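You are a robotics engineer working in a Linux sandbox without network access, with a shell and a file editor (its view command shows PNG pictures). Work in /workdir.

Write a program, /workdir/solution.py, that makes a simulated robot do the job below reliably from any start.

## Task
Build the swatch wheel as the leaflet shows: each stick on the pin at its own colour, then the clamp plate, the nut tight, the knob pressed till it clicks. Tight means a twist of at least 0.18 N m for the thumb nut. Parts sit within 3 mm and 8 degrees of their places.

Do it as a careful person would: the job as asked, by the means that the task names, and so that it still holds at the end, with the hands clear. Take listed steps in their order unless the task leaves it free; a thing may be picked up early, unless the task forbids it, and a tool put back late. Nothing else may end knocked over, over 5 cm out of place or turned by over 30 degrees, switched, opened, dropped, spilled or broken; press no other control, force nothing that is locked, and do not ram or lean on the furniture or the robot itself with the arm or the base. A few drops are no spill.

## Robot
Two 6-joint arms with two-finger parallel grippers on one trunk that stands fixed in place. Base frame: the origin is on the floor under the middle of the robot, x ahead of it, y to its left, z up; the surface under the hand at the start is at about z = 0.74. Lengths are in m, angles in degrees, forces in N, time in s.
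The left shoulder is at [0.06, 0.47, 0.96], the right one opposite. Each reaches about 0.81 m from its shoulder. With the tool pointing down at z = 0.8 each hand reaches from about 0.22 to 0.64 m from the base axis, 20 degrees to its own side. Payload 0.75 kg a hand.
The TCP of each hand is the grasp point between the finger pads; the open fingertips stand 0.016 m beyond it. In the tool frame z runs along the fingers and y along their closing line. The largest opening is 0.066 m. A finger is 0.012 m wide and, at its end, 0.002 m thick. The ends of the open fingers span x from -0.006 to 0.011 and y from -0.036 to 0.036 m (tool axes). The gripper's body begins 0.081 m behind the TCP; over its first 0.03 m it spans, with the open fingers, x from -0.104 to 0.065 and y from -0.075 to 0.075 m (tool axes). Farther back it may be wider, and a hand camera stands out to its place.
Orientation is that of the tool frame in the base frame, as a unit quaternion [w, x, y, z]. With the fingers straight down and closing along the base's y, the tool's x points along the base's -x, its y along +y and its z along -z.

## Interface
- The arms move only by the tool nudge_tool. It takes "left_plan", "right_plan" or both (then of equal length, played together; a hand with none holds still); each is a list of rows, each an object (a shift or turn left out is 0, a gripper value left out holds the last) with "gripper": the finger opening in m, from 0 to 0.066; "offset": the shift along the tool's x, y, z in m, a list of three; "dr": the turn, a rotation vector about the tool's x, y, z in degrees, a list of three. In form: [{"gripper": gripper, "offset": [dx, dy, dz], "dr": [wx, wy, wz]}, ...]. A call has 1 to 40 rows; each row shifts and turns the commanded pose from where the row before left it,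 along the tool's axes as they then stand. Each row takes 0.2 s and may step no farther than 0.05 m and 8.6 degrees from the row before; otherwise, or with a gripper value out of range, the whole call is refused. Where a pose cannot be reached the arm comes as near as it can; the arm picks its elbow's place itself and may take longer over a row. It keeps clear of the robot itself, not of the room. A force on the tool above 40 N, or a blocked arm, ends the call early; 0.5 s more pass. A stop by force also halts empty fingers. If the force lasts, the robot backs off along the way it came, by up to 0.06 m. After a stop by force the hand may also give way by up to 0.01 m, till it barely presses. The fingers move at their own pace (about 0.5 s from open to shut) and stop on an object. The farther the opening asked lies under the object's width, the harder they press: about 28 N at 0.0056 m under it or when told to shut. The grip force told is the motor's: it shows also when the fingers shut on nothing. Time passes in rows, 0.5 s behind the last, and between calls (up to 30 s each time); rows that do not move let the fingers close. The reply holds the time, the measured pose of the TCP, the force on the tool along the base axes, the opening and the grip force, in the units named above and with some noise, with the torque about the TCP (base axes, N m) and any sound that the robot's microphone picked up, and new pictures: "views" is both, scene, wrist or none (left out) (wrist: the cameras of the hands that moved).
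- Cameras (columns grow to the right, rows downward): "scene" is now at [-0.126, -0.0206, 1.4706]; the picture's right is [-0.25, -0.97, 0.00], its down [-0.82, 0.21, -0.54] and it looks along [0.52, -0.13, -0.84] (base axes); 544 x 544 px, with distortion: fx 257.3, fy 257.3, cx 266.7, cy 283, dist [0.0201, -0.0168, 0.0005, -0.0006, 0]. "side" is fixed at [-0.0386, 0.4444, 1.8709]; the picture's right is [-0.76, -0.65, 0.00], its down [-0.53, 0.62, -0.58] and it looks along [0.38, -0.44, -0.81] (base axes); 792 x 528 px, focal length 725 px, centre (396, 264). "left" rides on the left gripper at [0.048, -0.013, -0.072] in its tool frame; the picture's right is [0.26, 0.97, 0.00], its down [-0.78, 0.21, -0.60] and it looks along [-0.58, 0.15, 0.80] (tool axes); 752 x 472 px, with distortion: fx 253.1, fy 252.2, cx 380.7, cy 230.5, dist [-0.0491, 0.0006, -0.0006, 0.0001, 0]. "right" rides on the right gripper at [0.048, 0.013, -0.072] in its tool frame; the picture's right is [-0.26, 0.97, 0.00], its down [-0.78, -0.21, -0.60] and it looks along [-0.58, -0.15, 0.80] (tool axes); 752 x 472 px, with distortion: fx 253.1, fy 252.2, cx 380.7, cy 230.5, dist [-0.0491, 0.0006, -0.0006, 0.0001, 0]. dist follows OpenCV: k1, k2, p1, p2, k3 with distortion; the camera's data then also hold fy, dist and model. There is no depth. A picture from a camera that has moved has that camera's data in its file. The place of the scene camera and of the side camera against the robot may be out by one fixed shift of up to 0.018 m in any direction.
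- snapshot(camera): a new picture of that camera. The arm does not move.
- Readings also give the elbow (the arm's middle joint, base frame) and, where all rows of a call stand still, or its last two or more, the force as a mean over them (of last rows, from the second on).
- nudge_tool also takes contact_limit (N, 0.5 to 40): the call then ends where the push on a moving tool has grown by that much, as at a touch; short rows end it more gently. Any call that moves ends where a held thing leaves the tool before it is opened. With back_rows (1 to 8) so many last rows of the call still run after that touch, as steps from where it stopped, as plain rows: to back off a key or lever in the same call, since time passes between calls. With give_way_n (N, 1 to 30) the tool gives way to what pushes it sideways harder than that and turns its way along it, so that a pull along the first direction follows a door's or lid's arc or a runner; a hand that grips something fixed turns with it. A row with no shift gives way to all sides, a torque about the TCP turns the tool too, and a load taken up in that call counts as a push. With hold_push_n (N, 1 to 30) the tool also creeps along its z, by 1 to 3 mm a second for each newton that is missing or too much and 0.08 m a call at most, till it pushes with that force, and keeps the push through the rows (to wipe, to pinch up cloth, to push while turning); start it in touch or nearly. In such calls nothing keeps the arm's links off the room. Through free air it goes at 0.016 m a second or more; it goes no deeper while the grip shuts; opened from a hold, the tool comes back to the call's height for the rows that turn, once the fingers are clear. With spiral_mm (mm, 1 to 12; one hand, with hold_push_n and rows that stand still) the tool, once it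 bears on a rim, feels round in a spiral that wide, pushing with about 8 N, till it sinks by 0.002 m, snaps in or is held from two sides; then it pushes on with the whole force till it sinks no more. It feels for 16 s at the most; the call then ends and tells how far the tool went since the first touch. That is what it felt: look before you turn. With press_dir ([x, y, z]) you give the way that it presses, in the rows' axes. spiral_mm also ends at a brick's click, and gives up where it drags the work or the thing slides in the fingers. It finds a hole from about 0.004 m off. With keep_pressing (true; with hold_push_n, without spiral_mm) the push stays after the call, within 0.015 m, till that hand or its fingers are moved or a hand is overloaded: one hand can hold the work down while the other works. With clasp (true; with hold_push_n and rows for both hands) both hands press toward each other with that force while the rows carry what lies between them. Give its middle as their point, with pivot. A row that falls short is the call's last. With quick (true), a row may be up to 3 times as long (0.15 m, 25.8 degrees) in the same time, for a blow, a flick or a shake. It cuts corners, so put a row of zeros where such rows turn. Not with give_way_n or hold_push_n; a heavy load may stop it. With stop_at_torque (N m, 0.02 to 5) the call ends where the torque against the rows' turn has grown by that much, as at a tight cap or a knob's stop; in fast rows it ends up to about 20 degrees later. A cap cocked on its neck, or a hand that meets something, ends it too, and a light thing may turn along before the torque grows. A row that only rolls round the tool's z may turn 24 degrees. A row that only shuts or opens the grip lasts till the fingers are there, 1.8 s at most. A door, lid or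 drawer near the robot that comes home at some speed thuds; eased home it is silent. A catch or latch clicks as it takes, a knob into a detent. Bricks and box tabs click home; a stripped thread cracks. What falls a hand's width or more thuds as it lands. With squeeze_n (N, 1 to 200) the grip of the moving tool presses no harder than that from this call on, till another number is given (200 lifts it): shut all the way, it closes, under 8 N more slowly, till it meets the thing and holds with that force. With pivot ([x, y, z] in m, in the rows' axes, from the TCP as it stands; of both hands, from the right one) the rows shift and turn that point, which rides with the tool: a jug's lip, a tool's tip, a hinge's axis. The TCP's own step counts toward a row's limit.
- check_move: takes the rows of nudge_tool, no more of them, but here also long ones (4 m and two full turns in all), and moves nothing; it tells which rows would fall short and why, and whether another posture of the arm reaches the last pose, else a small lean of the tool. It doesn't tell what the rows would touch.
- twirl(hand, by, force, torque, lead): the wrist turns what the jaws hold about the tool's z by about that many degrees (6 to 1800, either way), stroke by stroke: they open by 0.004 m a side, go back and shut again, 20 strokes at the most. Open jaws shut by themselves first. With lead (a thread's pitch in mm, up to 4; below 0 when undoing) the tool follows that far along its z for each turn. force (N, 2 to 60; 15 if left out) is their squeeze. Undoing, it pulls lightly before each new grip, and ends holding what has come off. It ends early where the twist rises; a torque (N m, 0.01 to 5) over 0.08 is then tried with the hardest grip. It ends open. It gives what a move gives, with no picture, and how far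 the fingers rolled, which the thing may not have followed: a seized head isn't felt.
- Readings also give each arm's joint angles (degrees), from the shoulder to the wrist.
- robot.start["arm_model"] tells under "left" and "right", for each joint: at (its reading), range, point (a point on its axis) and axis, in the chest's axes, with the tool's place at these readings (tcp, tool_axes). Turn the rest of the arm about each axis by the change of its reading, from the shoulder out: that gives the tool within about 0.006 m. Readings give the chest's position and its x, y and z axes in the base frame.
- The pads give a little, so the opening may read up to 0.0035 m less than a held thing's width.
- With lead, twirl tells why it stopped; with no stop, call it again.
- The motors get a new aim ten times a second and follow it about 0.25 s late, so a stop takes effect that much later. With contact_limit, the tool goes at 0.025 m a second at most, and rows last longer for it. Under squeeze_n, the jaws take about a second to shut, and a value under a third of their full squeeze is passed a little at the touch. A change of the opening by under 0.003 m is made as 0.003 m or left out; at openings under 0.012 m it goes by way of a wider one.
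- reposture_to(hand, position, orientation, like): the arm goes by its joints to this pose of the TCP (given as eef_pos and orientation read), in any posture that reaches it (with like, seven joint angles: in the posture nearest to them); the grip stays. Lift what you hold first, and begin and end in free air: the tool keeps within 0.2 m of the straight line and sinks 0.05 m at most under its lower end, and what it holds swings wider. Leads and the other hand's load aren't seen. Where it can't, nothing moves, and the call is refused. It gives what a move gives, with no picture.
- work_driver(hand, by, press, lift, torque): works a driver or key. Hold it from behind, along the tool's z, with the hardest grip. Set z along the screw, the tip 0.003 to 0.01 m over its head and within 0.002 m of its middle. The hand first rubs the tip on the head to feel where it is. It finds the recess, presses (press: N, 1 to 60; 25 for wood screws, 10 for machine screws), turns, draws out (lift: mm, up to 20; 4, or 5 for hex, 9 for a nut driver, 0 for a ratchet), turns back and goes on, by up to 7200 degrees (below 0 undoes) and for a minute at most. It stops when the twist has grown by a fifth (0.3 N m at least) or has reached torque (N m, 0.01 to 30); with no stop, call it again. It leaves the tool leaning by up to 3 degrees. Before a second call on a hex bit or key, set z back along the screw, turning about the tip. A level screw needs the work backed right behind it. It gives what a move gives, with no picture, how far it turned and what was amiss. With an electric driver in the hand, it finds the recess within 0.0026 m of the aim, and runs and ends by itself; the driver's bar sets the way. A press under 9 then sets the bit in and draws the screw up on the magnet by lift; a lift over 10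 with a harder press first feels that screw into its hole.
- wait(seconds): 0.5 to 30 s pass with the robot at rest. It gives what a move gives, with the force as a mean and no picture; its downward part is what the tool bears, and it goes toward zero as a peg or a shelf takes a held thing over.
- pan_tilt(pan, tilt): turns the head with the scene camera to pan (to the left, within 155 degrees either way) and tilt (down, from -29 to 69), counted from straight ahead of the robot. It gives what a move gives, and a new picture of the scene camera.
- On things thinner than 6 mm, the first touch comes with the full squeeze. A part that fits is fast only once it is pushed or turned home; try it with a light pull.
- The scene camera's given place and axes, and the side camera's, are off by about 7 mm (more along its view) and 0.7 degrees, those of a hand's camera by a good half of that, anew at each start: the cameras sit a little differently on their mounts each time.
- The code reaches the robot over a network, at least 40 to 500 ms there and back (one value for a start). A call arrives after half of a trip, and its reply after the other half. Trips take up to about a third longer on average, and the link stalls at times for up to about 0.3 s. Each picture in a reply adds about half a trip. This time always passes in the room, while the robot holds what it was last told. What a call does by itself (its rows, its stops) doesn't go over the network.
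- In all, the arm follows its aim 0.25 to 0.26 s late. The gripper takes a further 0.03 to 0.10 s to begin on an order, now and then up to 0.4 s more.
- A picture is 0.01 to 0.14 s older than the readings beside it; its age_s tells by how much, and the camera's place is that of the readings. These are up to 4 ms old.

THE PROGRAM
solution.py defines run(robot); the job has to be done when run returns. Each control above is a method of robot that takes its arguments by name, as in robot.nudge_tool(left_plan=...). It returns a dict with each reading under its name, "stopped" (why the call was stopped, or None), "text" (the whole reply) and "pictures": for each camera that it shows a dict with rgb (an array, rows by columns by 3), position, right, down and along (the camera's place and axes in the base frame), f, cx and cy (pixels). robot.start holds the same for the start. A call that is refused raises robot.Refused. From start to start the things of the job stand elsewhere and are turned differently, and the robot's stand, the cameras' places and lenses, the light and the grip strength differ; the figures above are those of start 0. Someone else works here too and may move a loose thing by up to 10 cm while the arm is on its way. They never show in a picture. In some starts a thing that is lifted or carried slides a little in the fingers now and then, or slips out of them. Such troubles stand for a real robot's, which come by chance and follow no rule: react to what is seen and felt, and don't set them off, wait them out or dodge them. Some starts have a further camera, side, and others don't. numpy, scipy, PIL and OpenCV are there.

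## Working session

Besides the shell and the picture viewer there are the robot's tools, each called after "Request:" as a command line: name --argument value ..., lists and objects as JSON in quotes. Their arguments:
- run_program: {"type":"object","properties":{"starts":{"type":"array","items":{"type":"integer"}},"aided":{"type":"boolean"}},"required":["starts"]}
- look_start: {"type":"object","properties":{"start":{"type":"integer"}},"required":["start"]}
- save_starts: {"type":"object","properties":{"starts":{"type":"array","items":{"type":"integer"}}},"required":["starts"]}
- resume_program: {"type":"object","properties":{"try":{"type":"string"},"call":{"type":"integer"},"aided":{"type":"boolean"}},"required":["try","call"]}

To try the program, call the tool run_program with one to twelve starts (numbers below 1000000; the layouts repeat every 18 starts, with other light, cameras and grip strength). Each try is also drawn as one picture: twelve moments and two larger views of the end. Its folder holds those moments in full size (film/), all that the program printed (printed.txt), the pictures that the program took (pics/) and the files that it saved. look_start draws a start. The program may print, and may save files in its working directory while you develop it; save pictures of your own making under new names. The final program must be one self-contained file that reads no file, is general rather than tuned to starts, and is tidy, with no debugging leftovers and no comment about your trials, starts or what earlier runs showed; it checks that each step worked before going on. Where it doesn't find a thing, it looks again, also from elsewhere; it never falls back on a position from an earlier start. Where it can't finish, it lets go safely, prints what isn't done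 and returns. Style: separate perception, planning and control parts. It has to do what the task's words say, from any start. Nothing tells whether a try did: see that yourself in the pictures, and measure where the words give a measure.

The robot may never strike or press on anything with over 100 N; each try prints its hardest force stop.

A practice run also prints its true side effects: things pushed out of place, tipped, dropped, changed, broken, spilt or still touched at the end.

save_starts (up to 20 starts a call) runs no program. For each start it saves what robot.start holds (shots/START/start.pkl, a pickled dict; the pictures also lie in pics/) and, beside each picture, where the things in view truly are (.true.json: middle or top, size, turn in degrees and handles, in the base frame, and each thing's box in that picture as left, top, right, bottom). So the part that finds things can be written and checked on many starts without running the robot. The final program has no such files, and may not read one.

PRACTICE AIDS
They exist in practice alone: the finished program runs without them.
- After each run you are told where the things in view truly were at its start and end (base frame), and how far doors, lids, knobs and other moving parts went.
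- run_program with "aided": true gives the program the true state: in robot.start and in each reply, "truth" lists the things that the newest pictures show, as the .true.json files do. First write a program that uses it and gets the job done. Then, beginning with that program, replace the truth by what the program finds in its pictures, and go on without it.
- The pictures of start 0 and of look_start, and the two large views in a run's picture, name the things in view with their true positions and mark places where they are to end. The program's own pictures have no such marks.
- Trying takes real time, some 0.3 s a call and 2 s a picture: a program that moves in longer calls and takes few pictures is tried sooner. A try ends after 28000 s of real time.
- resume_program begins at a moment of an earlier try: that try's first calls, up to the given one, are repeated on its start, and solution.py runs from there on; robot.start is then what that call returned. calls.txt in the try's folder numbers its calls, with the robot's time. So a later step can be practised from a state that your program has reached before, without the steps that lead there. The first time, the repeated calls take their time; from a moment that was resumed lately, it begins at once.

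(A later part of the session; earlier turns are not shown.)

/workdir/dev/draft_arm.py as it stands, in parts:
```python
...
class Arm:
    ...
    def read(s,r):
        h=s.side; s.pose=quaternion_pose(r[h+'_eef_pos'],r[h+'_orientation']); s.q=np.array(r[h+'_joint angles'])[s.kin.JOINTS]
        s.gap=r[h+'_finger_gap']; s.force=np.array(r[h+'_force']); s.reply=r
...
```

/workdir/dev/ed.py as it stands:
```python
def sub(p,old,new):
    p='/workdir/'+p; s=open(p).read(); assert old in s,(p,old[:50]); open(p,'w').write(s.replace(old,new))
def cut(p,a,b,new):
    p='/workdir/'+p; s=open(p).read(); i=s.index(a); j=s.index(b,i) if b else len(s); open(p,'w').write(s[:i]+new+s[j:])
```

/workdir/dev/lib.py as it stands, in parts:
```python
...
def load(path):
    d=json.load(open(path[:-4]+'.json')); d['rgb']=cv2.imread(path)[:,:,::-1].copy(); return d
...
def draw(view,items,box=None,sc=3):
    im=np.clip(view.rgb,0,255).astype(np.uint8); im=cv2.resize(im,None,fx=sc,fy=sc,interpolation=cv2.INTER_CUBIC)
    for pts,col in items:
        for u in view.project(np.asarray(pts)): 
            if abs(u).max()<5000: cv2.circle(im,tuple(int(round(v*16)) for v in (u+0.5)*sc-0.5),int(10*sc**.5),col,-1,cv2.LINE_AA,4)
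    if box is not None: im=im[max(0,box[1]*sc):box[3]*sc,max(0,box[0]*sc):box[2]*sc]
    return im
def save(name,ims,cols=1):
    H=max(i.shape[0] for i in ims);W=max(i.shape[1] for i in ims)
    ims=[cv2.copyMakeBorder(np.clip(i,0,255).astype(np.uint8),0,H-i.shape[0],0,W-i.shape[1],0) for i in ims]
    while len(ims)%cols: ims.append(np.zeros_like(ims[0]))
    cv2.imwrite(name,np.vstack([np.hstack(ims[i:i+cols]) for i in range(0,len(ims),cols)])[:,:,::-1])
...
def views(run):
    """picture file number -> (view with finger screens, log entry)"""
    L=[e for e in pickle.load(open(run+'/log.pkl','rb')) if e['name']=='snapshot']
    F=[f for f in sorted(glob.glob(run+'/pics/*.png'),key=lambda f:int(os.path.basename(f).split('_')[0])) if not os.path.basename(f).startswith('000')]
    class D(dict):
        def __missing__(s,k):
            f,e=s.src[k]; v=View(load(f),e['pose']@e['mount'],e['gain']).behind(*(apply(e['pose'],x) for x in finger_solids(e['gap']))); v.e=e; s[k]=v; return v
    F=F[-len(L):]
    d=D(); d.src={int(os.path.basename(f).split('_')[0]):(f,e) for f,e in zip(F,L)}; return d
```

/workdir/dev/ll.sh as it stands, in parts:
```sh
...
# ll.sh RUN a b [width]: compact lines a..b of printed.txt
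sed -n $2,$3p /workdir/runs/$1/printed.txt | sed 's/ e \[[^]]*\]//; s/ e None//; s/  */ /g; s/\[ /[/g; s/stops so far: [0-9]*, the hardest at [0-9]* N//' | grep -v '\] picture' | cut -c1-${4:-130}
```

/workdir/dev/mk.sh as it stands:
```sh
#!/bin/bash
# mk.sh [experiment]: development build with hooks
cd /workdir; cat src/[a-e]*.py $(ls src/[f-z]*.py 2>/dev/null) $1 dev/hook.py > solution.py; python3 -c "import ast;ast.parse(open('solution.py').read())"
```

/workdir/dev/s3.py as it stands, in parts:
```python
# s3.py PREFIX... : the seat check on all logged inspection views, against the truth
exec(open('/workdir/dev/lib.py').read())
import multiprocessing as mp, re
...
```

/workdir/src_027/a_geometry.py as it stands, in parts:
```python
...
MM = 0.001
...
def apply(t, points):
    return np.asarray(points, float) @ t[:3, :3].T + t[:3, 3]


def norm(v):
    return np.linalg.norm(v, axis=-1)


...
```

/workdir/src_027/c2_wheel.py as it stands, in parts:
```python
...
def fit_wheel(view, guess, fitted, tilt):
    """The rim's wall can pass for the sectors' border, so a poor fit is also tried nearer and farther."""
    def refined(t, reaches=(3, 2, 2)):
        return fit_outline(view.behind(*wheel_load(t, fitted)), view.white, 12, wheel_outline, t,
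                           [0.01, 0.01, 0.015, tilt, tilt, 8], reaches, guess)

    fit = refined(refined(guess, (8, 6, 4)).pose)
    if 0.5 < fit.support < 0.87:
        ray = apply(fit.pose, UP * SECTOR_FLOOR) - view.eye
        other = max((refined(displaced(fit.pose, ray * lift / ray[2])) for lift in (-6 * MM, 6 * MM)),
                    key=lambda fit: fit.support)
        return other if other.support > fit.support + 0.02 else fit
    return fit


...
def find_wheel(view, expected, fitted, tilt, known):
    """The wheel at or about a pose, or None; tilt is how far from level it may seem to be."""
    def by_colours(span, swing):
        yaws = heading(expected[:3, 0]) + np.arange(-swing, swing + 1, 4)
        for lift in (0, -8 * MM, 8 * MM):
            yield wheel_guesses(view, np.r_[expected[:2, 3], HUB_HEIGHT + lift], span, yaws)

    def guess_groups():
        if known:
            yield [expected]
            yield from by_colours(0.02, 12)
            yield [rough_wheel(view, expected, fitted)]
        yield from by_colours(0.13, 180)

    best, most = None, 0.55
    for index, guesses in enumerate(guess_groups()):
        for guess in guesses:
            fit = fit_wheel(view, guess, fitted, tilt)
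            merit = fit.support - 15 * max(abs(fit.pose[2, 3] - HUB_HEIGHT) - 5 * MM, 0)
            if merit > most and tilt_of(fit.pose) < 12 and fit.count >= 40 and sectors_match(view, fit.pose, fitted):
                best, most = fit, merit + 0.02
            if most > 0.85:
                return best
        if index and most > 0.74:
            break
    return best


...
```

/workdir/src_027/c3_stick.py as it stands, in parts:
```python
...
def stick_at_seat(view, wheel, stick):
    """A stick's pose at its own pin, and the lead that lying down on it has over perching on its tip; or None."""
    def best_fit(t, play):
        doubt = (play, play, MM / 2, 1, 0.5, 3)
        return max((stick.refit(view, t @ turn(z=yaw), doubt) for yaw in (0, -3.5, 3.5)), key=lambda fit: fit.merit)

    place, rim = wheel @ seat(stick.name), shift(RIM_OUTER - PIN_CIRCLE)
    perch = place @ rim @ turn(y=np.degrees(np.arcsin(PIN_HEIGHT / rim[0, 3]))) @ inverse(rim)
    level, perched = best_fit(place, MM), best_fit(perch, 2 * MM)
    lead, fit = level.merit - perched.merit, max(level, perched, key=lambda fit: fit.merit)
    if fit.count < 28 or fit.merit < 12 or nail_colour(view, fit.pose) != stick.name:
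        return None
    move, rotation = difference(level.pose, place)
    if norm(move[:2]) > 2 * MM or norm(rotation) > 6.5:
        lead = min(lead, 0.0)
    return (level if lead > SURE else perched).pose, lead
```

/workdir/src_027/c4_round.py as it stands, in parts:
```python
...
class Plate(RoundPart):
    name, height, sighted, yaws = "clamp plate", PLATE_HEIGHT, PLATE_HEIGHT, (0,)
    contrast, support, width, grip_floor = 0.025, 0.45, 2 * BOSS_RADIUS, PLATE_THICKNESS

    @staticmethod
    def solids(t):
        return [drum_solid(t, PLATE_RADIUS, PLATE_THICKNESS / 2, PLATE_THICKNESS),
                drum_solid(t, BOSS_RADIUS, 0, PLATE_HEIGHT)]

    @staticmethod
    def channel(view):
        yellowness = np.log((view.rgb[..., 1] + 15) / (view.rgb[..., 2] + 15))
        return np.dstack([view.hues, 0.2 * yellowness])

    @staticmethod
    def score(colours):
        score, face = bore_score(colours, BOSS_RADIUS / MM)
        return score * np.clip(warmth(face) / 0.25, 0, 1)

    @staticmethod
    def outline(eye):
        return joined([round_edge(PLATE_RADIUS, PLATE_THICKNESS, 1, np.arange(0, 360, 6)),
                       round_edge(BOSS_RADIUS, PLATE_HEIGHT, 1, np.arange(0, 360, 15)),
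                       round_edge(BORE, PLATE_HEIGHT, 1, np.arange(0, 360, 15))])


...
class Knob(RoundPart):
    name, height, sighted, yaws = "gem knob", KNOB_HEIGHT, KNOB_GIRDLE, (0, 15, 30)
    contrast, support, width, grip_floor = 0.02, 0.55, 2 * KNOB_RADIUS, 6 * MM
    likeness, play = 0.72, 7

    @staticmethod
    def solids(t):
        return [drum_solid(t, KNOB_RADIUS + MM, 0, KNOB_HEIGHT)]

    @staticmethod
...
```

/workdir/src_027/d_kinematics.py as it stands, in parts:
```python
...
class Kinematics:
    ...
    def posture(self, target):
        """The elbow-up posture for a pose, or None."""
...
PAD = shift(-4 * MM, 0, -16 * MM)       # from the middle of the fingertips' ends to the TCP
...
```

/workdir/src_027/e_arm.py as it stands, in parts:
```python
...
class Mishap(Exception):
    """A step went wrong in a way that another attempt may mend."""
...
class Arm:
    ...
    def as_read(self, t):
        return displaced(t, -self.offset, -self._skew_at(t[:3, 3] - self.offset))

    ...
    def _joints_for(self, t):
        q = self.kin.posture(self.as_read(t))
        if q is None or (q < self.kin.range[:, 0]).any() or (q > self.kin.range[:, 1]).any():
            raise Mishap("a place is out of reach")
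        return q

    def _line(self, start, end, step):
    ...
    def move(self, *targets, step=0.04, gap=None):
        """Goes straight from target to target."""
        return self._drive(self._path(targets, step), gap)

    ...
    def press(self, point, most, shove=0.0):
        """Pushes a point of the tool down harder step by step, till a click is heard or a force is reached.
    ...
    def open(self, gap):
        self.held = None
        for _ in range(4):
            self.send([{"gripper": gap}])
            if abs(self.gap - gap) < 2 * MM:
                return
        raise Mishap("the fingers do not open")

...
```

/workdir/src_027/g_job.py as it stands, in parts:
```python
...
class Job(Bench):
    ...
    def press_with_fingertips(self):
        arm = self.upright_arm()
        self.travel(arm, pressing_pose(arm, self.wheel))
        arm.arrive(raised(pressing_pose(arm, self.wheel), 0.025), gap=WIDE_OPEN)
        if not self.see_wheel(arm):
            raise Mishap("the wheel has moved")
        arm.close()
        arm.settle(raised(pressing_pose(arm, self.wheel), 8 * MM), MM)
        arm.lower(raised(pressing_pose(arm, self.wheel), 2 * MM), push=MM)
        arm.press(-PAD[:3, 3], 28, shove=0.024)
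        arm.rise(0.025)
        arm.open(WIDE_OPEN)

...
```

```bash
cd /workdir; grep -l "left the tool" runs/*/printed.txt; cat > /tmp/a.py <<'E'
import re,glob,numpy as np,pickle
Z=[]
for run in sorted(glob.glob('runs/027*')):
    txt=open(run+'/printed.txt').read().split('\n'); L={e['n']:e for e in pickle.load(open(run+'/log.pkl','rb'))}
    for i,l in enumerate(txt):
        m=re.match(r'\s+held_pose (\w+) True',l)
        if m and 'offset' in txt[i+2]:
            n=int(re.search(r'\[(\d+)',txt[i-1])[1]); o=np.array(re.search(r'\[(.*)\]',txt[i+2])[1].split(),float)
            T=L[n]['r']['truth']; p=L[n]['pose'][:3,3]; c=min([t for t in T if 'stick' in t['name']],key=lambda t:np.linalg.norm(t['centre']-p))
            Z.append((o[2],np.hypot(*o[:2]),c['centre'][2],c['tilt'],c['foot_top_z'],m[1],run[9:],n))
print(len(Z),np.percentile([z[0] for z in Z if z[0]<-3.2],[0,5,25,50,75,90,95,100]))
for z in sorted(Z):
    if z[0]>-4.6 or z[1]>1.8: print('%.1f %.1f'%z[:2],*z[2:])
E
python3 /tmp/a.py
```

```text
runs/004_start4/printed.txt
runs/012_start4/printed.txt
runs/013_start0/printed.txt
runs/013_start7/printed.txt
runs/023_start39/printed.txt
runs/026_start57/printed.txt
runs/027_start47/printed.txt
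runs/027_start65/printed.txt
132 [-10.     -6.835  -6.2    -5.7    -5.3    -4.3    -4.     -3.3  ]
-4.4 0.7 0.789 2 [0.784, 0.793] green start66 216
-4.4 2.1 0.79 2 [0.785, 0.795] orange start63 143
-4.3 0.4 0.787 1 [0.783, 0.791] black start47 353
-4.3 0.7 0.786 0 [0.783, 0.789] black start64 358
-4.3 0.9 0.787 1 [0.783, 0.791] red start47 63
-4.2 1.1 0.79 2 [0.785, 0.795] pink start60 294
-4.1 0.7 0.786 2 [0.782, 0.791] red start64 76
-4.1 0.9 0.79 3 [0.785, 0.795] orange start61 104
-4.1 1.0 0.786 1 [0.783, 0.789] orange start62 134
-4.0 0.7 0.786 0 [0.783, 0.789] green start67 157
-4.0 1.1 0.787 7 [0.779, 0.796] pink start64 305
-4.0 1.3 0.787 1 [0.783, 0.791] orange start47 92
-3.8 0.6 0.788 6 [0.781, 0.796] pink start65 277
-3.7 0.4 0.79 0 [0.786, 0.793] red start63 84
-3.5 0.7 0.786 2 [0.782, 0.791] blue start63 283
-3.3 1.5 0.792 2 [0.787, 0.797] pink start64 273
-3.1 0.6 0.787 6 [0.779, 0.795] yellow start63 177
-2.8 0.4 0.79 3 [0.785, 0.796] pink start64 299
-2.8 1.3 0.791 3 [0.786, 0.797] orange start63 135
-2.7 3.0 0.788 9 [0.778, 0.798] blue start67 413
-2.6 1.3 0.79 5 [0.783, 0.797] pink start67 308
-2.6 1.7 0.79 5 [0.783, 0.797] orange start63 126
-2.5 2.0 0.791 4 [0.785, 0.797] orange start63 119
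-2.5 2.4 0.791 4 [0.784, 0.797] orange start63 113
-2.3 0.5 0.79 2 [0.785, 0.794] green start66 189
-2.3 0.7 0.79 2 [0.785, 0.794] green start66 182
-2.0 0.4 0.79 1 [0.786, 0.793] black start63 408
-2.0 2.5 0.792 2 [0.787, 0.797] purple start65 242
-1.8 0.1 0.789 7 [0.78, 0.798] purple start65 236
-1.6 0.3 0.787 7 [0.779, 0.796] black start65 336
-1.5 0.9 0.787 7 [0.779, 0.796] black start39 356
-1.4 5.8 0.792 1 [0.788, 0.797] green start66 207
-0.8 0.3 0.788 8 [0.778, 0.797] green start66 196
-0.5 2.6 0.791 4 [0.785, 0.797] teal start47 174
```

```bash
cd /workdir; for s in 62 65; do n=$(grep -n "press_with_fingertips" runs/027_start$s/printed.txt | head -1 | cut -d: -f1); sed -n "$((n+5)),$((n+24))p" runs/027_start$s/printed.txt | sed 's/ q \[[^]]*\]//; s/  */ /g' | cut -c1-130; echo; done
```

```text
 [527 886] r 7 [306.2 1.2 869.7] e [ 0.2 -0.1 -0.2 0.2 0.3 0.4] F [2.6, 4.1, 4.4] g 0.0 26 tw -0.01
 [528 888] r 3 [304.8 1.2 865.2] e [ 0.1 0.1 -0.5 0.2 0.4 0.2] F [2.8, 3.5, 4.4] g 0.0 26 tw 0.04
 [529 889] r 2 [304.3 1.8 862.8] e [-0. -0. -0.4 0.2 0.4 0.2] F [0.8, 0.2, 3.5] g 0.0 26 tw 0.06
 [530 890] r 2 [304.5 2.3 862.8] e [-0. 0.2 -0.1 0.2 0. 0.2] F [-0.3, -0.9, 8.4] g 0.0 26 tw 0.00
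 [531 891] r 2 [304.6 3. 862.5] e [-0. 0.4 0.4 0.1 -0.4 0.2] F [3.6, 7.2, 17.9] g 0.0 26 tw 0.01
 [532 892] r 2 [303.9 4.1 861.7] e [-0.1 0.6 0.6 -0. -0.5 0.1] F [-4.5, -6.9, 12.3] g 0.0 26 tw -0.01
 [533 893] r 2 [303.9 4.1 861.7] e [-0.2 0.8 1.1 -0.1 -1. 0.1] F [2.6, 6.8, 22.1] g 0.0 26 tw 0.04
 [534 894] r 2 [303.9 4.2 861.7] e [-0.3 1.2 1.2 0.1 -1. -0.1] F [2.6, 7.1, 24.5] g 0.0 26 tw 0.01
 [535 896] r 2 [304. 4.4 861.8] e [-0.3 1.5 1.3 -0.1 -1.1 -0.1] F [2.1, 6.3, 28.2] g 0.0 25 tw -0.03
 [536 897] r 3 [303.4 3.8 862.2] e [0. 0. 0. 0. 0. 0.] F [-6.3, -10.8, -2.3] g 0.0 0 tw 0.00 heard: snap stops so far: 1, the hard
 [537 898] r 2 [304.1 4. 862.2] e [ 0.1 -1.3 -0.5 0. 0.4 0.2] F [0.5, 0.2, -4.8] g 0.0 0 tw 0.01 stops so far: 1, the hardest at 5
 [538 900] r 4 [305.4 6.9 896.3] e [ 0.1 -1.9 -0.2 -0.1 0.2 0.3] F [-1.2, -2.1, -6.0] g 0.0 0 tw -0.00 stops so far: 1, the hardes
 [539 901] r 1 [305.4 6.9 897.2] e [ 0.1 -1.8 -0.1 -0.1 0.1 0.3] F [2.1, 1.8, -4.9] g 66.1 0 tw -0.01 stops so far: 1, the hardest
# recover
 [540 902] r 1 [305.4 6.9 897.2] e [ 0.1 -1.8 -0.1 -0.1 0.1 0.3] F [0.2, 2.4, -4.9] g 66.1 0 tw -0.03 stops so far: 1, the hardest
 [541 904] r repost [ 352.1 -459.9 901.1] e None F [11.0, 1.5, -0.9] g 66.1 0 tw -0.01 stops so far: 1, the hardest at 57 N
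The swatch wheel is built.
cpu 111
 
 

 [542 900] r 7 [311.7 -22.8 870.2] e [ 0.3 -0.3 -0. 0. -0.2 0.4] F [0.6, 0.9, 4.2] g 0.0 25 tw 0.05
 [543 902] r 3 [311.6 -22.9 865.3] e [ 0.3 -0.3 -0.1 0. -0.1 0.5] F [1.4, 2.6, 4.0] g 0.0 25 tw 0.02
 [544 903] r 2 [311.5 -23.2 863.6] e [ 0.2 -0.1 -0.3 0.1 0.1 0.4] F [1.3, 2.8, 4.8] g 0.0 24 tw 0.08
 [545 904] r 2 [311.7 -22.5 863.6] e [ 0.3 0. 0.2 -0. -0.5 0.5] F [0.7, 1.2, 8.1] g 0.0 24 tw 0.06
 [546 905] r 2 [312.2 -21.6 863.5] e [ 0.3 0.3 0.4 -0.1 -0.6 0.5] F [0.9, -0.6, 12.2] g 0.0 24 tw 0.06
 [547 906] r 2 [312.2 -21.5 863. ] e [ 0.2 0.7 0.5 -0.1 -0.6 0.4] F [2.3, 3.8, 20.0] g 0.0 24 tw -0.00
 [548 907] r 2 [312.4 -21.1 863.2] e [ 0.2 1.2 0.4 -0.1 -0.4 0.4] F [2.9, 2.9, 21.4] g 0.0 25 tw 0.02
 [549 908] r 2 [312.8 -20.3 863.6] e [ 0.2 1.4 0.9 0. -0.6 0.3] F [1.5, 1.4, 23.7] g 0.0 24 tw 0.01
 [550 909] r 2 [312.7 -20.3 863.6] e [ 0.2 1.7 1.2 -0.1 -0.7 0.4] F [3.6, 4.7, 28.8] g 0.0 25 tw 0.01
 [551 911] r 3 [312.9 -20.9 863.9] e [0. 0. 0. 0. 0. 0.] F [-4.5, -9.3, -0.5] g 0.0 0 tw -0.01 heard: snap stops so far: 1, the ha
 [552 912] r 2 [312.9 -20.8 864. ] e [ 0. -1.5 -0.3 -0. -0. 0. ] F [-2.2, -2.0, -5.3] g 0.0 0 tw -0.00 stops so far: 1, the hardes
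 [553 913] r 4 [313.8 -18.2 899.7] e [ 0. -1.6 -0.4 0. 0.1 -0.1] F [0.0, -1.0, -6.7] g 0.0 0 tw 0.01 stops so far: 1, the hardest 
 [554 914] r 1 [313.8 -18.2 899.7] e [ 0. -1.6 -0.4 0. 0.1 -0.1] F [1.4, 1.7, -5.1] g 66.0 0 tw -0.01 stops so far: 1, the hardest
# recover
 [555 915] r 1 [313.8 -18.2 899.7] e [ 0. -1.6 -0.4 0. 0.1 -0.1] F [1.7, 2.2, -4.2] g 66.0 0 tw -0.00 stops so far: 1, the hardest
 [556 917] r repost [ 352.6 -460.2 900.7] e None F [8.2, 1.7, -0.6] g 66.0 0 tw 0.04 stops so far: 1, the hardest at 59 N
The swatch wheel is built.
cpu 136
 
 
```

```bash
cd /workdir; export OMP_NUM_THREADS=1; cat > /tmp/a.py <<'E'
import sys; sys.path.insert(0,'/workdir/dev')
from lib import *
for name in ('clamp plate','gem knob'):
  R=[]
  for run in sorted(glob.glob('runs/02[0-9]*')):
    try: L=pickle.load(open(run+'/log.pkl','rb'))
    except: continue
    for i in range(1,len(L)-3):
        if L[i]['held']==name and not L[i-1]['held']:
            k=[k for k in range(i,min(i+8,len(L)-1)) if L[k]['name']=='snapshot']
            if not k or L[k[0]+1]['hold'] is None: continue
            h=L[k[0]+1]['hold']; ax=h[:3,2]; x=(h[:3,3]+ax*(0.012-h[2,3])/ax[2])[0]
            j=i
            while j<len(L)-1 and L[j]['held']==name and L[j]['gap']>0.01: j+=1
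            R.append((round(x*1e3,1),round(h[2,3]*1e3),round(np.degrees(np.arcsin(-ax[0]))),round(L[i]['gap']*1e3,1),run[5:].replace('start',''),'DROP' if L[j]['gap']<0.01 else ''))
  print(name,' | '.join(' '.join(map(str,r)) for r in sorted(R)))
V=views('runs/027_start47'); K={e['n']:k for k,(f,e) in V.src.items()}; v=V[K[377]]
V2=views('runs/027_start65'); K={e['n']:k for k,(f,e) in V2.src.items()}; v2=V2[K[366]]
save('/tmp/m.png',[draw(w,[(apply(w.e['pose'],[(x*MM,s*w.e['gap']/2,0.016) for x in (-1,4,9) for s in(-1,1)]),(0,255,0))],(240,100,520,330),3) for w in (v,v2)],2)
E
python3 /tmp/a.py
```

```text
clamp plate -5.2 27 15 19.4 027_39  | -4.8 29 15 19.4 021_3  | -4.4 29 14 19.5 026_57  | -4.2 28 14 19.7 021_13  | -3.7 28 11 19.8 021_15  | -3.3 25 -1 19.6 027_64  | -3.3 26 9 19.8 023_19  | -3.3 27 24 19.9 023_36  | -3.0 26 6 19.6 023_34  | -2.8 25 6 19.4 021_1  | -2.7 27 11 20.1 023_33  | -2.7 28 -1 20.2 026_35  | -2.7 28 16 19.8 027_47  | -2.5 27 17 19.6 021_11  | -2.1 25 9 19.6 027_65  | -2.1 27 18 20.1 026_45  | -2.1 28 8 19.8 020_8  | -1.9 28 17 21.0 026_49  | -1.8 24 0 19.6 026_50  | -1.7 26 2 21.1 021_6  | -1.5 27 18 19.6 027_65 DROP | -1.5 27 18 20.0 027_63  | -1.4 24 -1 19.6 021_14  | -1.4 24 0 19.6 026_48  | -1.4 29 22 19.8 021_0  | -1.3 26 -1 19.8 023_20  | -1.3 26 3 21.0 026_42  | -1.3 26 9 19.5 021_4  | -1.3 27 18 19.8 021_9  | -1.2 26 9 19.7 026_58  | -1.2 27 17 19.8 027_47 DROP | -1.1 26 0 19.6 027_66  | -1.1 26 9 19.6 023_40  | -1.0 25 6 19.6 027_61  | -0.9 27 5 19.8 023_25  | -0.8 26 -1 20.9 023_35  | -0.8 26 11 20.9 023_39  | -0.8 27 14 20.9 026_39  | -0.7 26 8 19.8 023_26  | -0.5 24 0 19.6 026_23  | -0.5 26 2 21.1 027_60  | -0.3 26 3 19.7 021_12  | -0.1 22 -6 19.5 020_5  | -0.1 26 0 19.6 020_2  | 0.0 24 2 21.1 020_6  | 0.0 25 -1 20.9 026_28  | 0.2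 25 -1 19.6 027_62  | 0.7 28 14 20.8 027_57 
gem knob -5.8 28 7 22.6 020_2  | -3.4 24 2 22.3 026_39  | -3.4 24 5 22.4 021_14  | -3.3 25 2 22.5 026_35  | -3.1 26 2 22.4 023_33  | -3.0 26 5 22.4 026_50  | -2.9 25 2 22.3 023_39  | -2.3 25 2 22.3 027_39  | -2.3 25 2 22.6 021_3  | -2.2 24 1 22.6 021_6  | -2.0 24 1 22.4 021_12  | -1.9 24 2 22.7 026_58  | -1.9 26 1 22.8 023_36  | -1.8 24 2 22.4 026_45  | -1.7 22 2 22.6 026_49  | -1.7 27 1 22.8 027_60  | -1.6 26 1 22.7 021_15  | -1.5 25 1 22.5 021_9  | -1.5 26 1 22.7 023_40  | -1.5 26 2 22.5 027_64  | -1.3 23 1 22.6 021_1  | -1.3 25 1 22.5 023_35  | -1.3 26 2 22.6 026_42  | -1.2 25 1 22.5 023_26  | -1.1 22 2 22.3 026_48  | -1.1 27 2 22.4 027_57  | -1.0 26 2 22.6 021_4  | -0.9 25 1 22.4 023_25  | -0.9 25 1 22.6 027_65  | -0.9 26 1 22.7 027_47  | -0.8 25 1 22.6 021_0  | -0.7 23 0 21.8 020_8  | -0.7 25 1 22.4 026_23  | -0.7 25 1 22.6 023_19  | -0.7 26 1 22.4 023_20  | -0.6 24 1 22.5 027_62  | -0.5 24 1 22.3 027_66  | -0.5 24 1 22.4 021_13  | -0.5 26 1 22.6 027_61  | -0.4 25 1 22.7 021_11  | -0.2 26 1 22.6 027_63  | 0.1 25 1 22.4 023_34  | 0.3 24 -1 22.5 020_5  | 0.5 23 0 22.6 020_6 
```

```bash
cd /workdir; cat > /tmp/e1.py <<'E'
import sys; sys.path.insert(0,'/workdir/dev')
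from ed import *
sub('src/c2_wheel.py','if 0.5 < fit.support < 0.87:','if 0.4 < fit.support < 0.87:')
sub('src/c2_wheel.py','''    """The wheel at or about a pose, or None; tilt is how far from level it may seem to be."""
''','''    """The wheel at or about a pose, or None; tilt is how far from level it may seem to be.

    Glare and shade may hide much of its outline, so less of it will do where it is known to stand.
    """
''')
sub('src/c2_wheel.py','''            if merit > most and tilt_of''','''            merit += 0.15 * (known and norm((fit.pose - expected)[:3, 3]) < 3 * MM)
            if merit > most and tilt_of''')
sub('src/c3_stick.py','''    """A stick's pose at its own pin, and the lead that lying down on it has over perching on its tip; or None."""''',
'''    """A stick's pose if it perches on its pin's tip, and the lead that lying down on the pin has; or None."""''')
cut('src/c3_stick.py','    if norm(move[:2]) > 2 * MM',None,'''    return perched.pose, lead if norm(move[:2]) < 3 * MM and norm(rotation) < 6.5 else min(lead, 0.0)
''')
sub('src/e_arm.py','''        q = self.kin.posture(self.as_read(t))
        if q is None or (q < self.kin.range[:, 0]).any() or (q > self.kin.range[:, 1]).any():
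            raise Mishap("a place is out of reach")
        return q
''','''        """The posture for a pose; a joint that would go a little beyond its stop stays there."""
        q = self.kin.posture(self.as_read(t))
        if q is None or norm(q - np.clip(q, *self.kin.range.T)) > 3:
            raise Mishap("a place is out of reach")
        return np.clip(q, *self.kin.range.T)
''')
sub('src/g_job.py','arm.press(-PAD[:3, 3], 28, shove=0.024)','arm.press(-PAD[:3, 3], 33, shove=0.02)')
E
python3 /tmp/e1.py; export OMP_NUM_THREADS=1; python3 dev/n1.py 027 | cut -c1-300;  python3 dev/n2.py 027; dev/ll.sh 027_start47 474 520 | grep -v "^ \[" | cut -c1-120
```

```text
027_start39 -0.25(2)0/0 -0.09(-4)-1/0 0.21(-6)0/1 |-0.16(2)0/1 0.23(2)1/1 0.30(2)5/1 0.36(4)8/1 0.34(2)12/1 -0.19(-7)12/1
027_start47 -0.09(1)0/0 0.00(-1)0/0 0.25(-4)2/1 |0.01(8)2/1 0.29(6)5/1 0.26(3)9/1 0.31(3)13/1 0.36(1)16/1 0.05(-6)16/1
027_start57 -0.27(1)0/0 -0.13(-5)-1/0 0.25(-3)0/0 |-0.21(-0)0/0 0.24(1)1/0 0.28(7)4/0 0.39(5)7/0 -0.12(-11)8/-1
027_start60 -0.17(1)0/0 -0.09(-3)-1/0 0.21(-4)2/0 |-0.15(5)1/0 0.20(2)3/0 0.22(1)7/0 0.26(4)10/0 0.31(0)14/0 0.28(-0)17/0 0.28(1)20/0 0.32(2)23/0 -0.08(-4)24/0
027_start61 -0.17(5)0/0 0.02(-9)-1/0 0.18(-5)1/1 |-0.17(5)0/1 0.15(0)3/1 0.24(4)6/1 0.18(0)10/1 0.27(6)14/1 0.33(6)17/1 0.29(0)20/1 0.32(6)24/1 -0.12(-5)24/1
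027_start62 -0.27(0)0/0 -0.08(-1)-1/0 0.23(1)1/0 |-0.21(2)0/0 0.27(2)2/0 0.27(2)6/0 0.24(4)9/0 0.31(0)13/0 0.37(-0)16/0 -0.20(-6)16/0
027_start63 -0.19(1)0/0 -0.16(-0)-1/0 0.20(-2)1/0 |-0.13(1)0/0 0.19(5)2/0 0.23(1)6/0 0.28(6)9/0 0.30(4)13/0 0.27(6)17/0 0.32(2)20/0 0.33(4)23/0 -0.07(-11)23/-1
027_start64 -0.22(4)0/0 -0.06(-6)0/0 0.21(-5)2/0 |-0.16(8)2/0 0.22(4)4/0 0.20(3)7/0 0.28(1)11/0 0.30(2)15/0 0.29(1)18/0 0.33(4)22/0 -0.11(-3)22/0
027_start65 -0.16(0)0/0 -0.11(-6)0/0 0.18(-5)2/0 |-0.15(2)2/0 0.16(-1)5/0 0.13(0)9/0 0.16(0)12/0 0.17(0)16/0 0.25(0)19/0 0.26(0)23/0 0.22(4)27/0 0.27(1)30/0 0.33(2)33/0 0.34(0)36/0 -0.05(-5)36/0
027_start66 0.06(-1)0/0 0.08(-2)0/0 0.29(-7)1/2 |0.07(7)1/2 0.32(2)2/2 0.33(6)4/2 0.35(1)5/2 -0.08(-3)5/2
027_start39 z 824..824 d0 g 25.9..25.9 sq 33 tw 0.33 n6
027_start47 z 823..823 d0 g 26.5..26.4 sq 23 tw 0.32 n6
027_start57 z 821..821 d0 g 25.7..25.7 sq 33 tw 0.30 n5
027_start60 z 822..822 d0 g 25.8..26.2 sq 24 tw 0.30 n9
027_start61 z 821..821 d0 g 25.9..25.9 sq 33 tw 0.31 n9
027_start62 z 823..823 d0 g 25.7..25.7 sq 32 tw 0.32 n7
027_start63 z 821..821 d1 g 25.8..25.8 sq 33 tw 0.32 n9
027_start64 z 823..822 d0 g 25.8..25.8 sq 33 tw 0.31 n8
027_start65 z 821..821 d0 g 25.8..25.9 sq 34 tw 0.31 n12
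027_start66 z 820..819 d1 g 26.8..27.1 sq 29 tw 0.33 n5
# fit_stick black
# take right black
Trying again: the black stick is not where it was
# recover
# fit_stick black
 find gem knob [500. -500. 746.] -> [611. -498.2 744.1] tilt(0.6 -0.5) yaw -6.9 s0.92 n68
 find black [500. 100. 746.] -> [543. 161. 758.] tilt(0.2 -0.2) yaw 170.8 s0.89 n68
# take left black
```

```bash
cd /workdir; dev/mk.sh; cp -r src src_028
```

```text
(no output)
```

Request:
run_program --starts '[28,67,68,69,70,71,72,73,74,75,76,77]' --aided true

```text
start 28: the program ran to its end; ended at 964 s after 551 calls; force stops 0; side effects: none; picture: runs/028_start28/film.png
truly, at the start (base frame, m): swatch wheel base middle [0.573, 0.079, 0.784], turned -142.0 degrees; swatch stick middle [0.495, -0.21, 0.759], turned -180.0 degrees; swatch stick middle [0.516, 0.36, 0.759], turned 175.0 degrees; swatch stick middle [0.495, -0.14, 0.759], turned -180.0 degrees; swatch stick middle [0.509, 0.291, 0.759], turned 175.0 degrees; swatch stick middle [0.495, -0.28, 0.759], turned -180.0 degrees; swatch stick middle [0.519, 0.395, 0.759], turned 175.0 degrees; swatch stick middle [0.495, -0.175, 0.759], turned -180.0 degrees; swatch stick middle [0.506, 0.256, 0.759], turned 175.0 degrees; swatch stick middle [0.495, -0.245, 0.759], turned -180.0 degrees; swatch stick middle [0.512, 0.326, 0.759], turned 175.0 degrees; clamp plate middle [0.617, 0.316, 0.756], turned -95.0 degrees; thumb nut middle [0.576, -0.181, 0.752], turned 100.0 degrees; gem knob middle [0.567, -0.355, 0.752], turned 96.0 degrees; right swatch board middle [0.545, -0.21, 0.748], turned -90.0 degrees; left swatch board middle [0.562, 0.321, 0.748], turned -95.0 degrees
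truly, at the end (base frame, m): swatch wheel base middle [0.306, 0.011, 0.784], turned -144.0 degrees; swatch stick middle [0.347, -0.044, 0.786], turned -54.0 degrees; swatch stick middle [0.306, -0.058, 0.786], turned -90.0 degrees; swatch stick middle [0.265, -0.044, 0.786], turned -126.0 degrees; swatch stick middle [0.24, -0.01, 0.786], turned -162.0 degrees; swatch stick middle [0.24, 0.032, 0.786], turned 162.0 degrees; swatch stick middle [0.265, 0.067, 0.786], turned 126.0 degrees; swatch stick middle [0.306, 0.081, 0.786], turned 89.0 degrees; swatch stick middle [0.346, 0.068, 0.786], turned 54.0 degrees; swatch stick middle [0.372, 0.034, 0.786], turned 18.0 degrees; swatch stick middle [0.372, -0.009, 0.786], turned -18.0 degrees; clamp plate middle [0.306, 0.011, 0.797], turned -144.0 degrees; thumb nut middle [0.306, 0.011, 0.812], turned 89.0 degrees; gem knob middle [0.306, 0.011, 0.833], turned 146.0 degrees; left swatch board middle [0.562, 0.321, 0.748], turned -95.0 degrees; right swatch board middle [0.545, -0.21, 0.748], turned -90.0 degrees

  [544 954] r 2 [308.1  10.3 848.5] e [ 0.  -0.   0.3  0.5 -0.5  0.2] q [63 44 63 -2 72 -1] F [0.5, 0.1, 13.3] g 22.6 32 tw 0.02 heard: snap
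  [545 955] r 2 [308.   10.4 848.5] e [ 0.  -1.4 -0.5 -0.   0.1  0.2] q [63 44 63 -2 72 -1] F [-2.2, -4.2, 0.7] g 22.6 33 tw -0.02
  [546 957] r 1 [308.5  10.2 848.5] e [-0.  -1.5 -0.4  0.2  0.1  0. ] q [63 44 63 -2 72 -1] F [-2.3, -5.3, -1.1] g 32.5 0 tw 0.02
  [547 958] r 5 [307.5  10.4 881. ] e [-0.  -2.9 -0.7 -0.1  0.2 -0. ] q [63 42 60 -2 77 -2] F [-0.4, -0.5, -6.8] g 32.5 0 tw -0.04
  [548 960] r 1 [307.4  10.4 881.1] e [-0.  -2.8 -0.7 -0.1  0.2 -0. ] q [63 42 60 -2 77 -2] F [-0.2, 0.7, -6.0] g 65.5 0 tw -0.03
  [549] picture
    find_wheel True -> [308.7  11.  783.7] tilt(0.0 0.1) yaw -54.3 s0.97 n204
    height_on_post gem knob -> 0.03934410062098204
# recover
  [550 961] r 1 [307.4  10.4 881.1] e [-0.  -2.8 -0.7 -0.1  0.2 -0. ] q [63 42 60 -2 77 -2] F [-0.3, 1.2, -6.2] g 65.5 0 tw -0.04
  [551 964] r repost [ 352.4 -459.2  900.8] e None q [  4  -3 127  -3  57   3] F [7.8, 0.6, -0.7] g 65.5 0 tw 0.00
The swatch wheel is built.
cpu 105

start 67: the program ran to its end; ended at 896 s after 538 calls; force stops 0; side effects: none; picture: runs/028_start67/film.png
truly, at the start (base frame, m): swatch wheel base middle [0.577, -0.063, 0.784], turned -27.0 degrees; swatch stick middle [0.495, -0.31, 0.759], turned 180.0 degrees; swatch stick middle [0.496, 0.245, 0.759], turned 180.0 degrees; swatch stick middle [0.495, -0.24, 0.759], turned 180.0 degrees; swatch stick middle [0.496, 0.175, 0.759], turned 180.0 degrees; swatch stick middle [0.495, -0.38, 0.759], turned 180.0 degrees; swatch stick middle [0.496, 0.28, 0.759], turned 180.0 degrees; swatch stick middle [0.495, -0.275, 0.759], turned 180.0 degrees; swatch stick middle [0.496, 0.14, 0.759], turned 180.0 degrees; swatch stick middle [0.495, -0.345, 0.759], turned 180.0 degrees; swatch stick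 middle [0.496, 0.21, 0.759], turned 180.0 degrees; clamp plate middle [0.616, 0.164, 0.756], turned -31.0 degrees; thumb nut middle [0.588, -0.294, 0.752], turned -175.0 degrees; gem knob middle [0.57, -0.38, 0.758], turned 77.0 degrees; left swatch board middle [0.545, 0.21, 0.748], turned -90.0 degrees; right swatch board middle [0.545, -0.31, 0.748], turned -90.0 degrees
truly, at the end (base frame, m): swatch wheel base middle [0.301, -0.005, 0.784], turned -56.0 degrees; swatch stick middle [0.359, 0.035, 0.786], turned 34.0 degrees; swatch stick middle [0.37, -0.007, 0.786], turned -1.0 degrees; swatch stick middle [0.356, -0.047, 0.786], turned -38.0 degrees; swatch stick middle [0.319, -0.071, 0.786], turned -74.0 degrees; swatch stick middle [0.277, -0.069, 0.786], turned -110.0 degrees; swatch stick middle [0.243, -0.043, 0.786], turned -146.0 degrees; swatch stick middle [0.231, -0.001, 0.786], turned 178.0 degrees; swatch stick middle [0.246, 0.039, 0.786], turned 142.0 degrees; swatch stick middle [0.282, 0.062, 0.786], turned 106.0 degrees; swatch stick middle [0.325, 0.061, 0.786], turned 70.0 degrees; clamp plate middle [0.3, -0.005, 0.797], turned -69.0 degrees; thumb nut middle [0.301, -0.004, 0.812], turned -179.0 degrees; gem knob middle [0.301, -0.005, 0.833], turned 127.0 degrees; right swatch board middle [0.545, -0.31, 0.748], turned -90.0 degrees; left swatch board middle [0.545, 0.21, 0.748], turned -90.0 degrees
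, 10.0] g 0.0 26 tw 0.03
  [531 887] r 2 [306.9  -0.8 864.2] e [ 0.3  0.7  0.  -0.  -0.3  0.6] q [62 41 66  0 73  0] F [4.2, 7.0, 18.0] g 0.0 26 tw 0.03
  [532 888] r 2 [307.8  -1.2 864.2] e [ 0.4  1.2 -0.2  0.  -0.2  0.5] q [62 40 67  0 73  0] F [3.7, 6.5, 19.5] g 0.0 26 tw -0.03
  [533 889] r 2 [308.2  -1.5 863.3] e [ 0.5  1.4  0.2  0.1 -0.6  0.5] q [62 40 67  0 72  0] F [5.0, 3.4, 23.1] g 0.0 26 tw -0.00 heard: snap
  [534 890] r 2 [307.4  -1.7 863.4] e [-0.  -1.4 -0.4 -0.1 -0.   0.1] q [62 40 67  0 72  0] F [2.2, 6.3, 4.8] g 0.0 26 tw -0.01
  [535 892] r 4 [307.6  -2.4 885.6] e [-0.  -2.9 -0.7  0.1  0.1  0.1] q [62 39 65  0 76  0] F [-0.6, -1.0, -6.0] g 0.0 26 tw -0.02
  [536 893] r 1 [308.4  -2.5 887.2] e [ 0.1 -2.8 -0.6  0.   0.   0.2] q [62 39 65  0 76  0] F [2.5, 4.6, -3.6] g 65.8 0 tw -0.00
# recover
  [537 894] r 1 [308.4  -2.5 887.2] e [ 0.1 -2.8 -0.6  0.   0.   0.2] q [62 39 65  0 76  0] F [1.5, 4.7, -3.7] g 65.8 0 tw -0.02
  [538 896] r repost [ 351.6 -458.9  900.8] e None q [  1  -4 127   0  56   2] F [8.4, 0.8, 0.1] g 65.8 0 tw 0.02
The swatch wheel is built.
cpu 116

start 68: the program ran to its end; ended at 925 s after 520 calls; force stops 0; side effects: none; picture: runs/028_start68/film.png
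truly, at the start (base frame, m): swatch wheel base middle [0.582, 0.059, 0.784], turned -25.0 degrees; swatch stick middle [0.495, -0.16, 0.759], turned 180.0 degrees; swatch stick middle [0.509, 0.403, 0.759], turned -173.0 degrees; swatch stick middle [0.495, -0.09, 0.759], turned 180.0 degrees; swatch stick middle [0.518, 0.333, 0.759], turned -173.0 degrees; swatch stick middle [0.495, -0.23, 0.759], turned 180.0 degrees; swatch stick middle [0.505, 0.438, 0.759], turned -173.0 degrees; swatch stick middle [0.495, -0.125, 0.759], turned 180.0 degrees; swatch stick middle [0.522, 0.299, 0.759], turned -173.0 degrees; swatch stick middle [0.495, -0.195, 0.759], turned 180.0 degrees; swatch stick middle [0.513, 0.368, 0.759], turned -173.0 degrees; clamp plate middle [0.627, 0.385, 0.756], turned -27.0 degrees; thumb nut middle [0.573, -0.105, 0.752], turned -14.0 degrees; gem knob middle [0.627, -0.295, 0.752], turned 3.0 degrees; right swatch board middle [0.545, -0.16, 0.748], turned -90.0 degrees
truly, at the end (base frame, m): swatch wheel base middle [0.311, -0.002, 0.784], turned -35.0 degrees; swatch stick middle [0.35, 0.055, 0.786], turned 55.0 degrees; swatch stick middle [0.376, 0.021, 0.786], turned 20.0 degrees; swatch stick middle [0.377, -0.022, 0.786], turned -16.0 degrees; swatch stick middle [0.352, -0.057, 0.786], turned -53.0 degrees; swatch stick middle [0.312, -0.071, 0.786], turned -89.0 degrees; swatch stick middle [0.271, -0.058, 0.786], turned -125.0 degrees; swatch stick middle [0.245, -0.024, 0.786], turned -161.0 degrees; swatch stick middle [0.245, 0.018, 0.786], turned 164.0 degrees; swatch stick middle [0.269, 0.053, 0.786], turned 127.0 degrees; swatch stick middle [0.309, 0.067, 0.786], turned 91.0 degrees; clamp plate middle [0.31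, -0.002, 0.797], turned -90.0 degrees; thumb nut middle [0.311, -0.002, 0.812], turned -35.0 degrees; gem knob middle [0.311, -0.002, 0.833], turned 47.0 degrees; left swatch board middle [0.563, 0.374, 0.748], turned -83.0 degrees; right swatch board middle [0.548, -0.163, 0.748], turned -91.0 degrees
.04
  [513 915] r 2 [310.7  -4.4 847.4] e [ 0.1  0.   0.6  0.3 -0.9 -0.1] q [60 37 77  5 61  0] F [3.5, 4.2, 15.4] g 22.4 27 tw 0.03 heard: snap
  [514 916] r 2 [310.8  -4.4 847.6] e [ 0.  -1.5 -0.3 -0.  -0.1 -0.1] q [60 37 77  5 61  0] F [-1.0, -0.6, 2.6] g 22.4 27 tw 0.02
  [515 918] r 1 [310.8  -4.4 847.6] e [ 0.  -1.5 -0.3 -0.  -0.1 -0.1] q [60 37 77  5 61  0] F [-0.2, 1.0, -1.2] g 33.4 0 tw -0.03
  [516 920] r 5 [311.2  -5.9 880.8] e [ 0.1 -2.7 -0.9  0.   0.1  0.2] q [60 34 74  5 66  1] F [-0.4, -1.7, -5.9] g 33.4 0 tw 0.02
  [517 921] r 1 [311.1  -5.9 880.8] e [ 0.  -2.7 -0.9  0.   0.1  0.2] q [60 34 74  5 66  1] F [2.1, 1.8, -5.2] g 65.9 0 tw -0.02
  [518] picture
    find_wheel True -> [312.1  -1.  784.9] tilt(0.0 0.1) yaw 53.5 s0.92 n184
    height_on_post gem knob -> 0.039035676418763154
# recover
  [519 922] r 1 [311.2  -5.9 880.8] e [ 0.1 -2.7 -0.9  0.   0.1  0.2] q [60 34 74  5 66  1] F [1.1, 1.8, -3.1] g 65.9 0 tw -0.02
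  [520 925] r repost [ 351.9 -459.   900.4] e None q [ -3  -5 128   7  56  -3] F [9.6, 0.2, -0.5] g 65.9 0 tw -0.01
The swatch wheel is built.
cpu 112

start 69: the program ran to its end; ended at 933 s after 572 calls; force stops 0; side effects: none; picture: runs/028_start69/film.png
truly, at the start (base frame, m): swatch wheel base middle [0.581, -0.009, 0.784], turned -24.0 degrees; swatch stick middle [0.499, -0.272, 0.759], turned 178.0 degrees; swatch stick middle [0.496, 0.295, 0.759], turned 180.0 degrees; swatch stick middle [0.501, -0.202, 0.759], turned 178.0 degrees; swatch stick middle [0.496, 0.225, 0.759], turned 180.0 degrees; swatch stick middle [0.497, -0.342, 0.759], turned 178.0 degrees; swatch stick middle [0.496, 0.33, 0.759], turned 180.0 degrees; swatch stick middle [0.5, -0.237, 0.759], turned 178.0 degrees; swatch stick middle [0.496, 0.19, 0.759], turned 180.0 degrees; swatch stick middle [0.498, -0.307, 0.759], turned 178.0 degrees; swatch stick middle [0.496, 0.26, 0.759], turned 180.0 degrees; clamp plate middle [0.621, 0.22, 0.756], turned 117.0 degrees; thumb nut middle [0.597, -0.24, 0.752], turned -110.0 degrees; gem knob middle [0.578, -0.444, 0.752], turned 170.0 degrees; left swatch board middle [0.545, 0.26, 0.748], turned -90.0 degrees; right swatch board middle [0.548, -0.274, 0.748], turned -92.0 degrees
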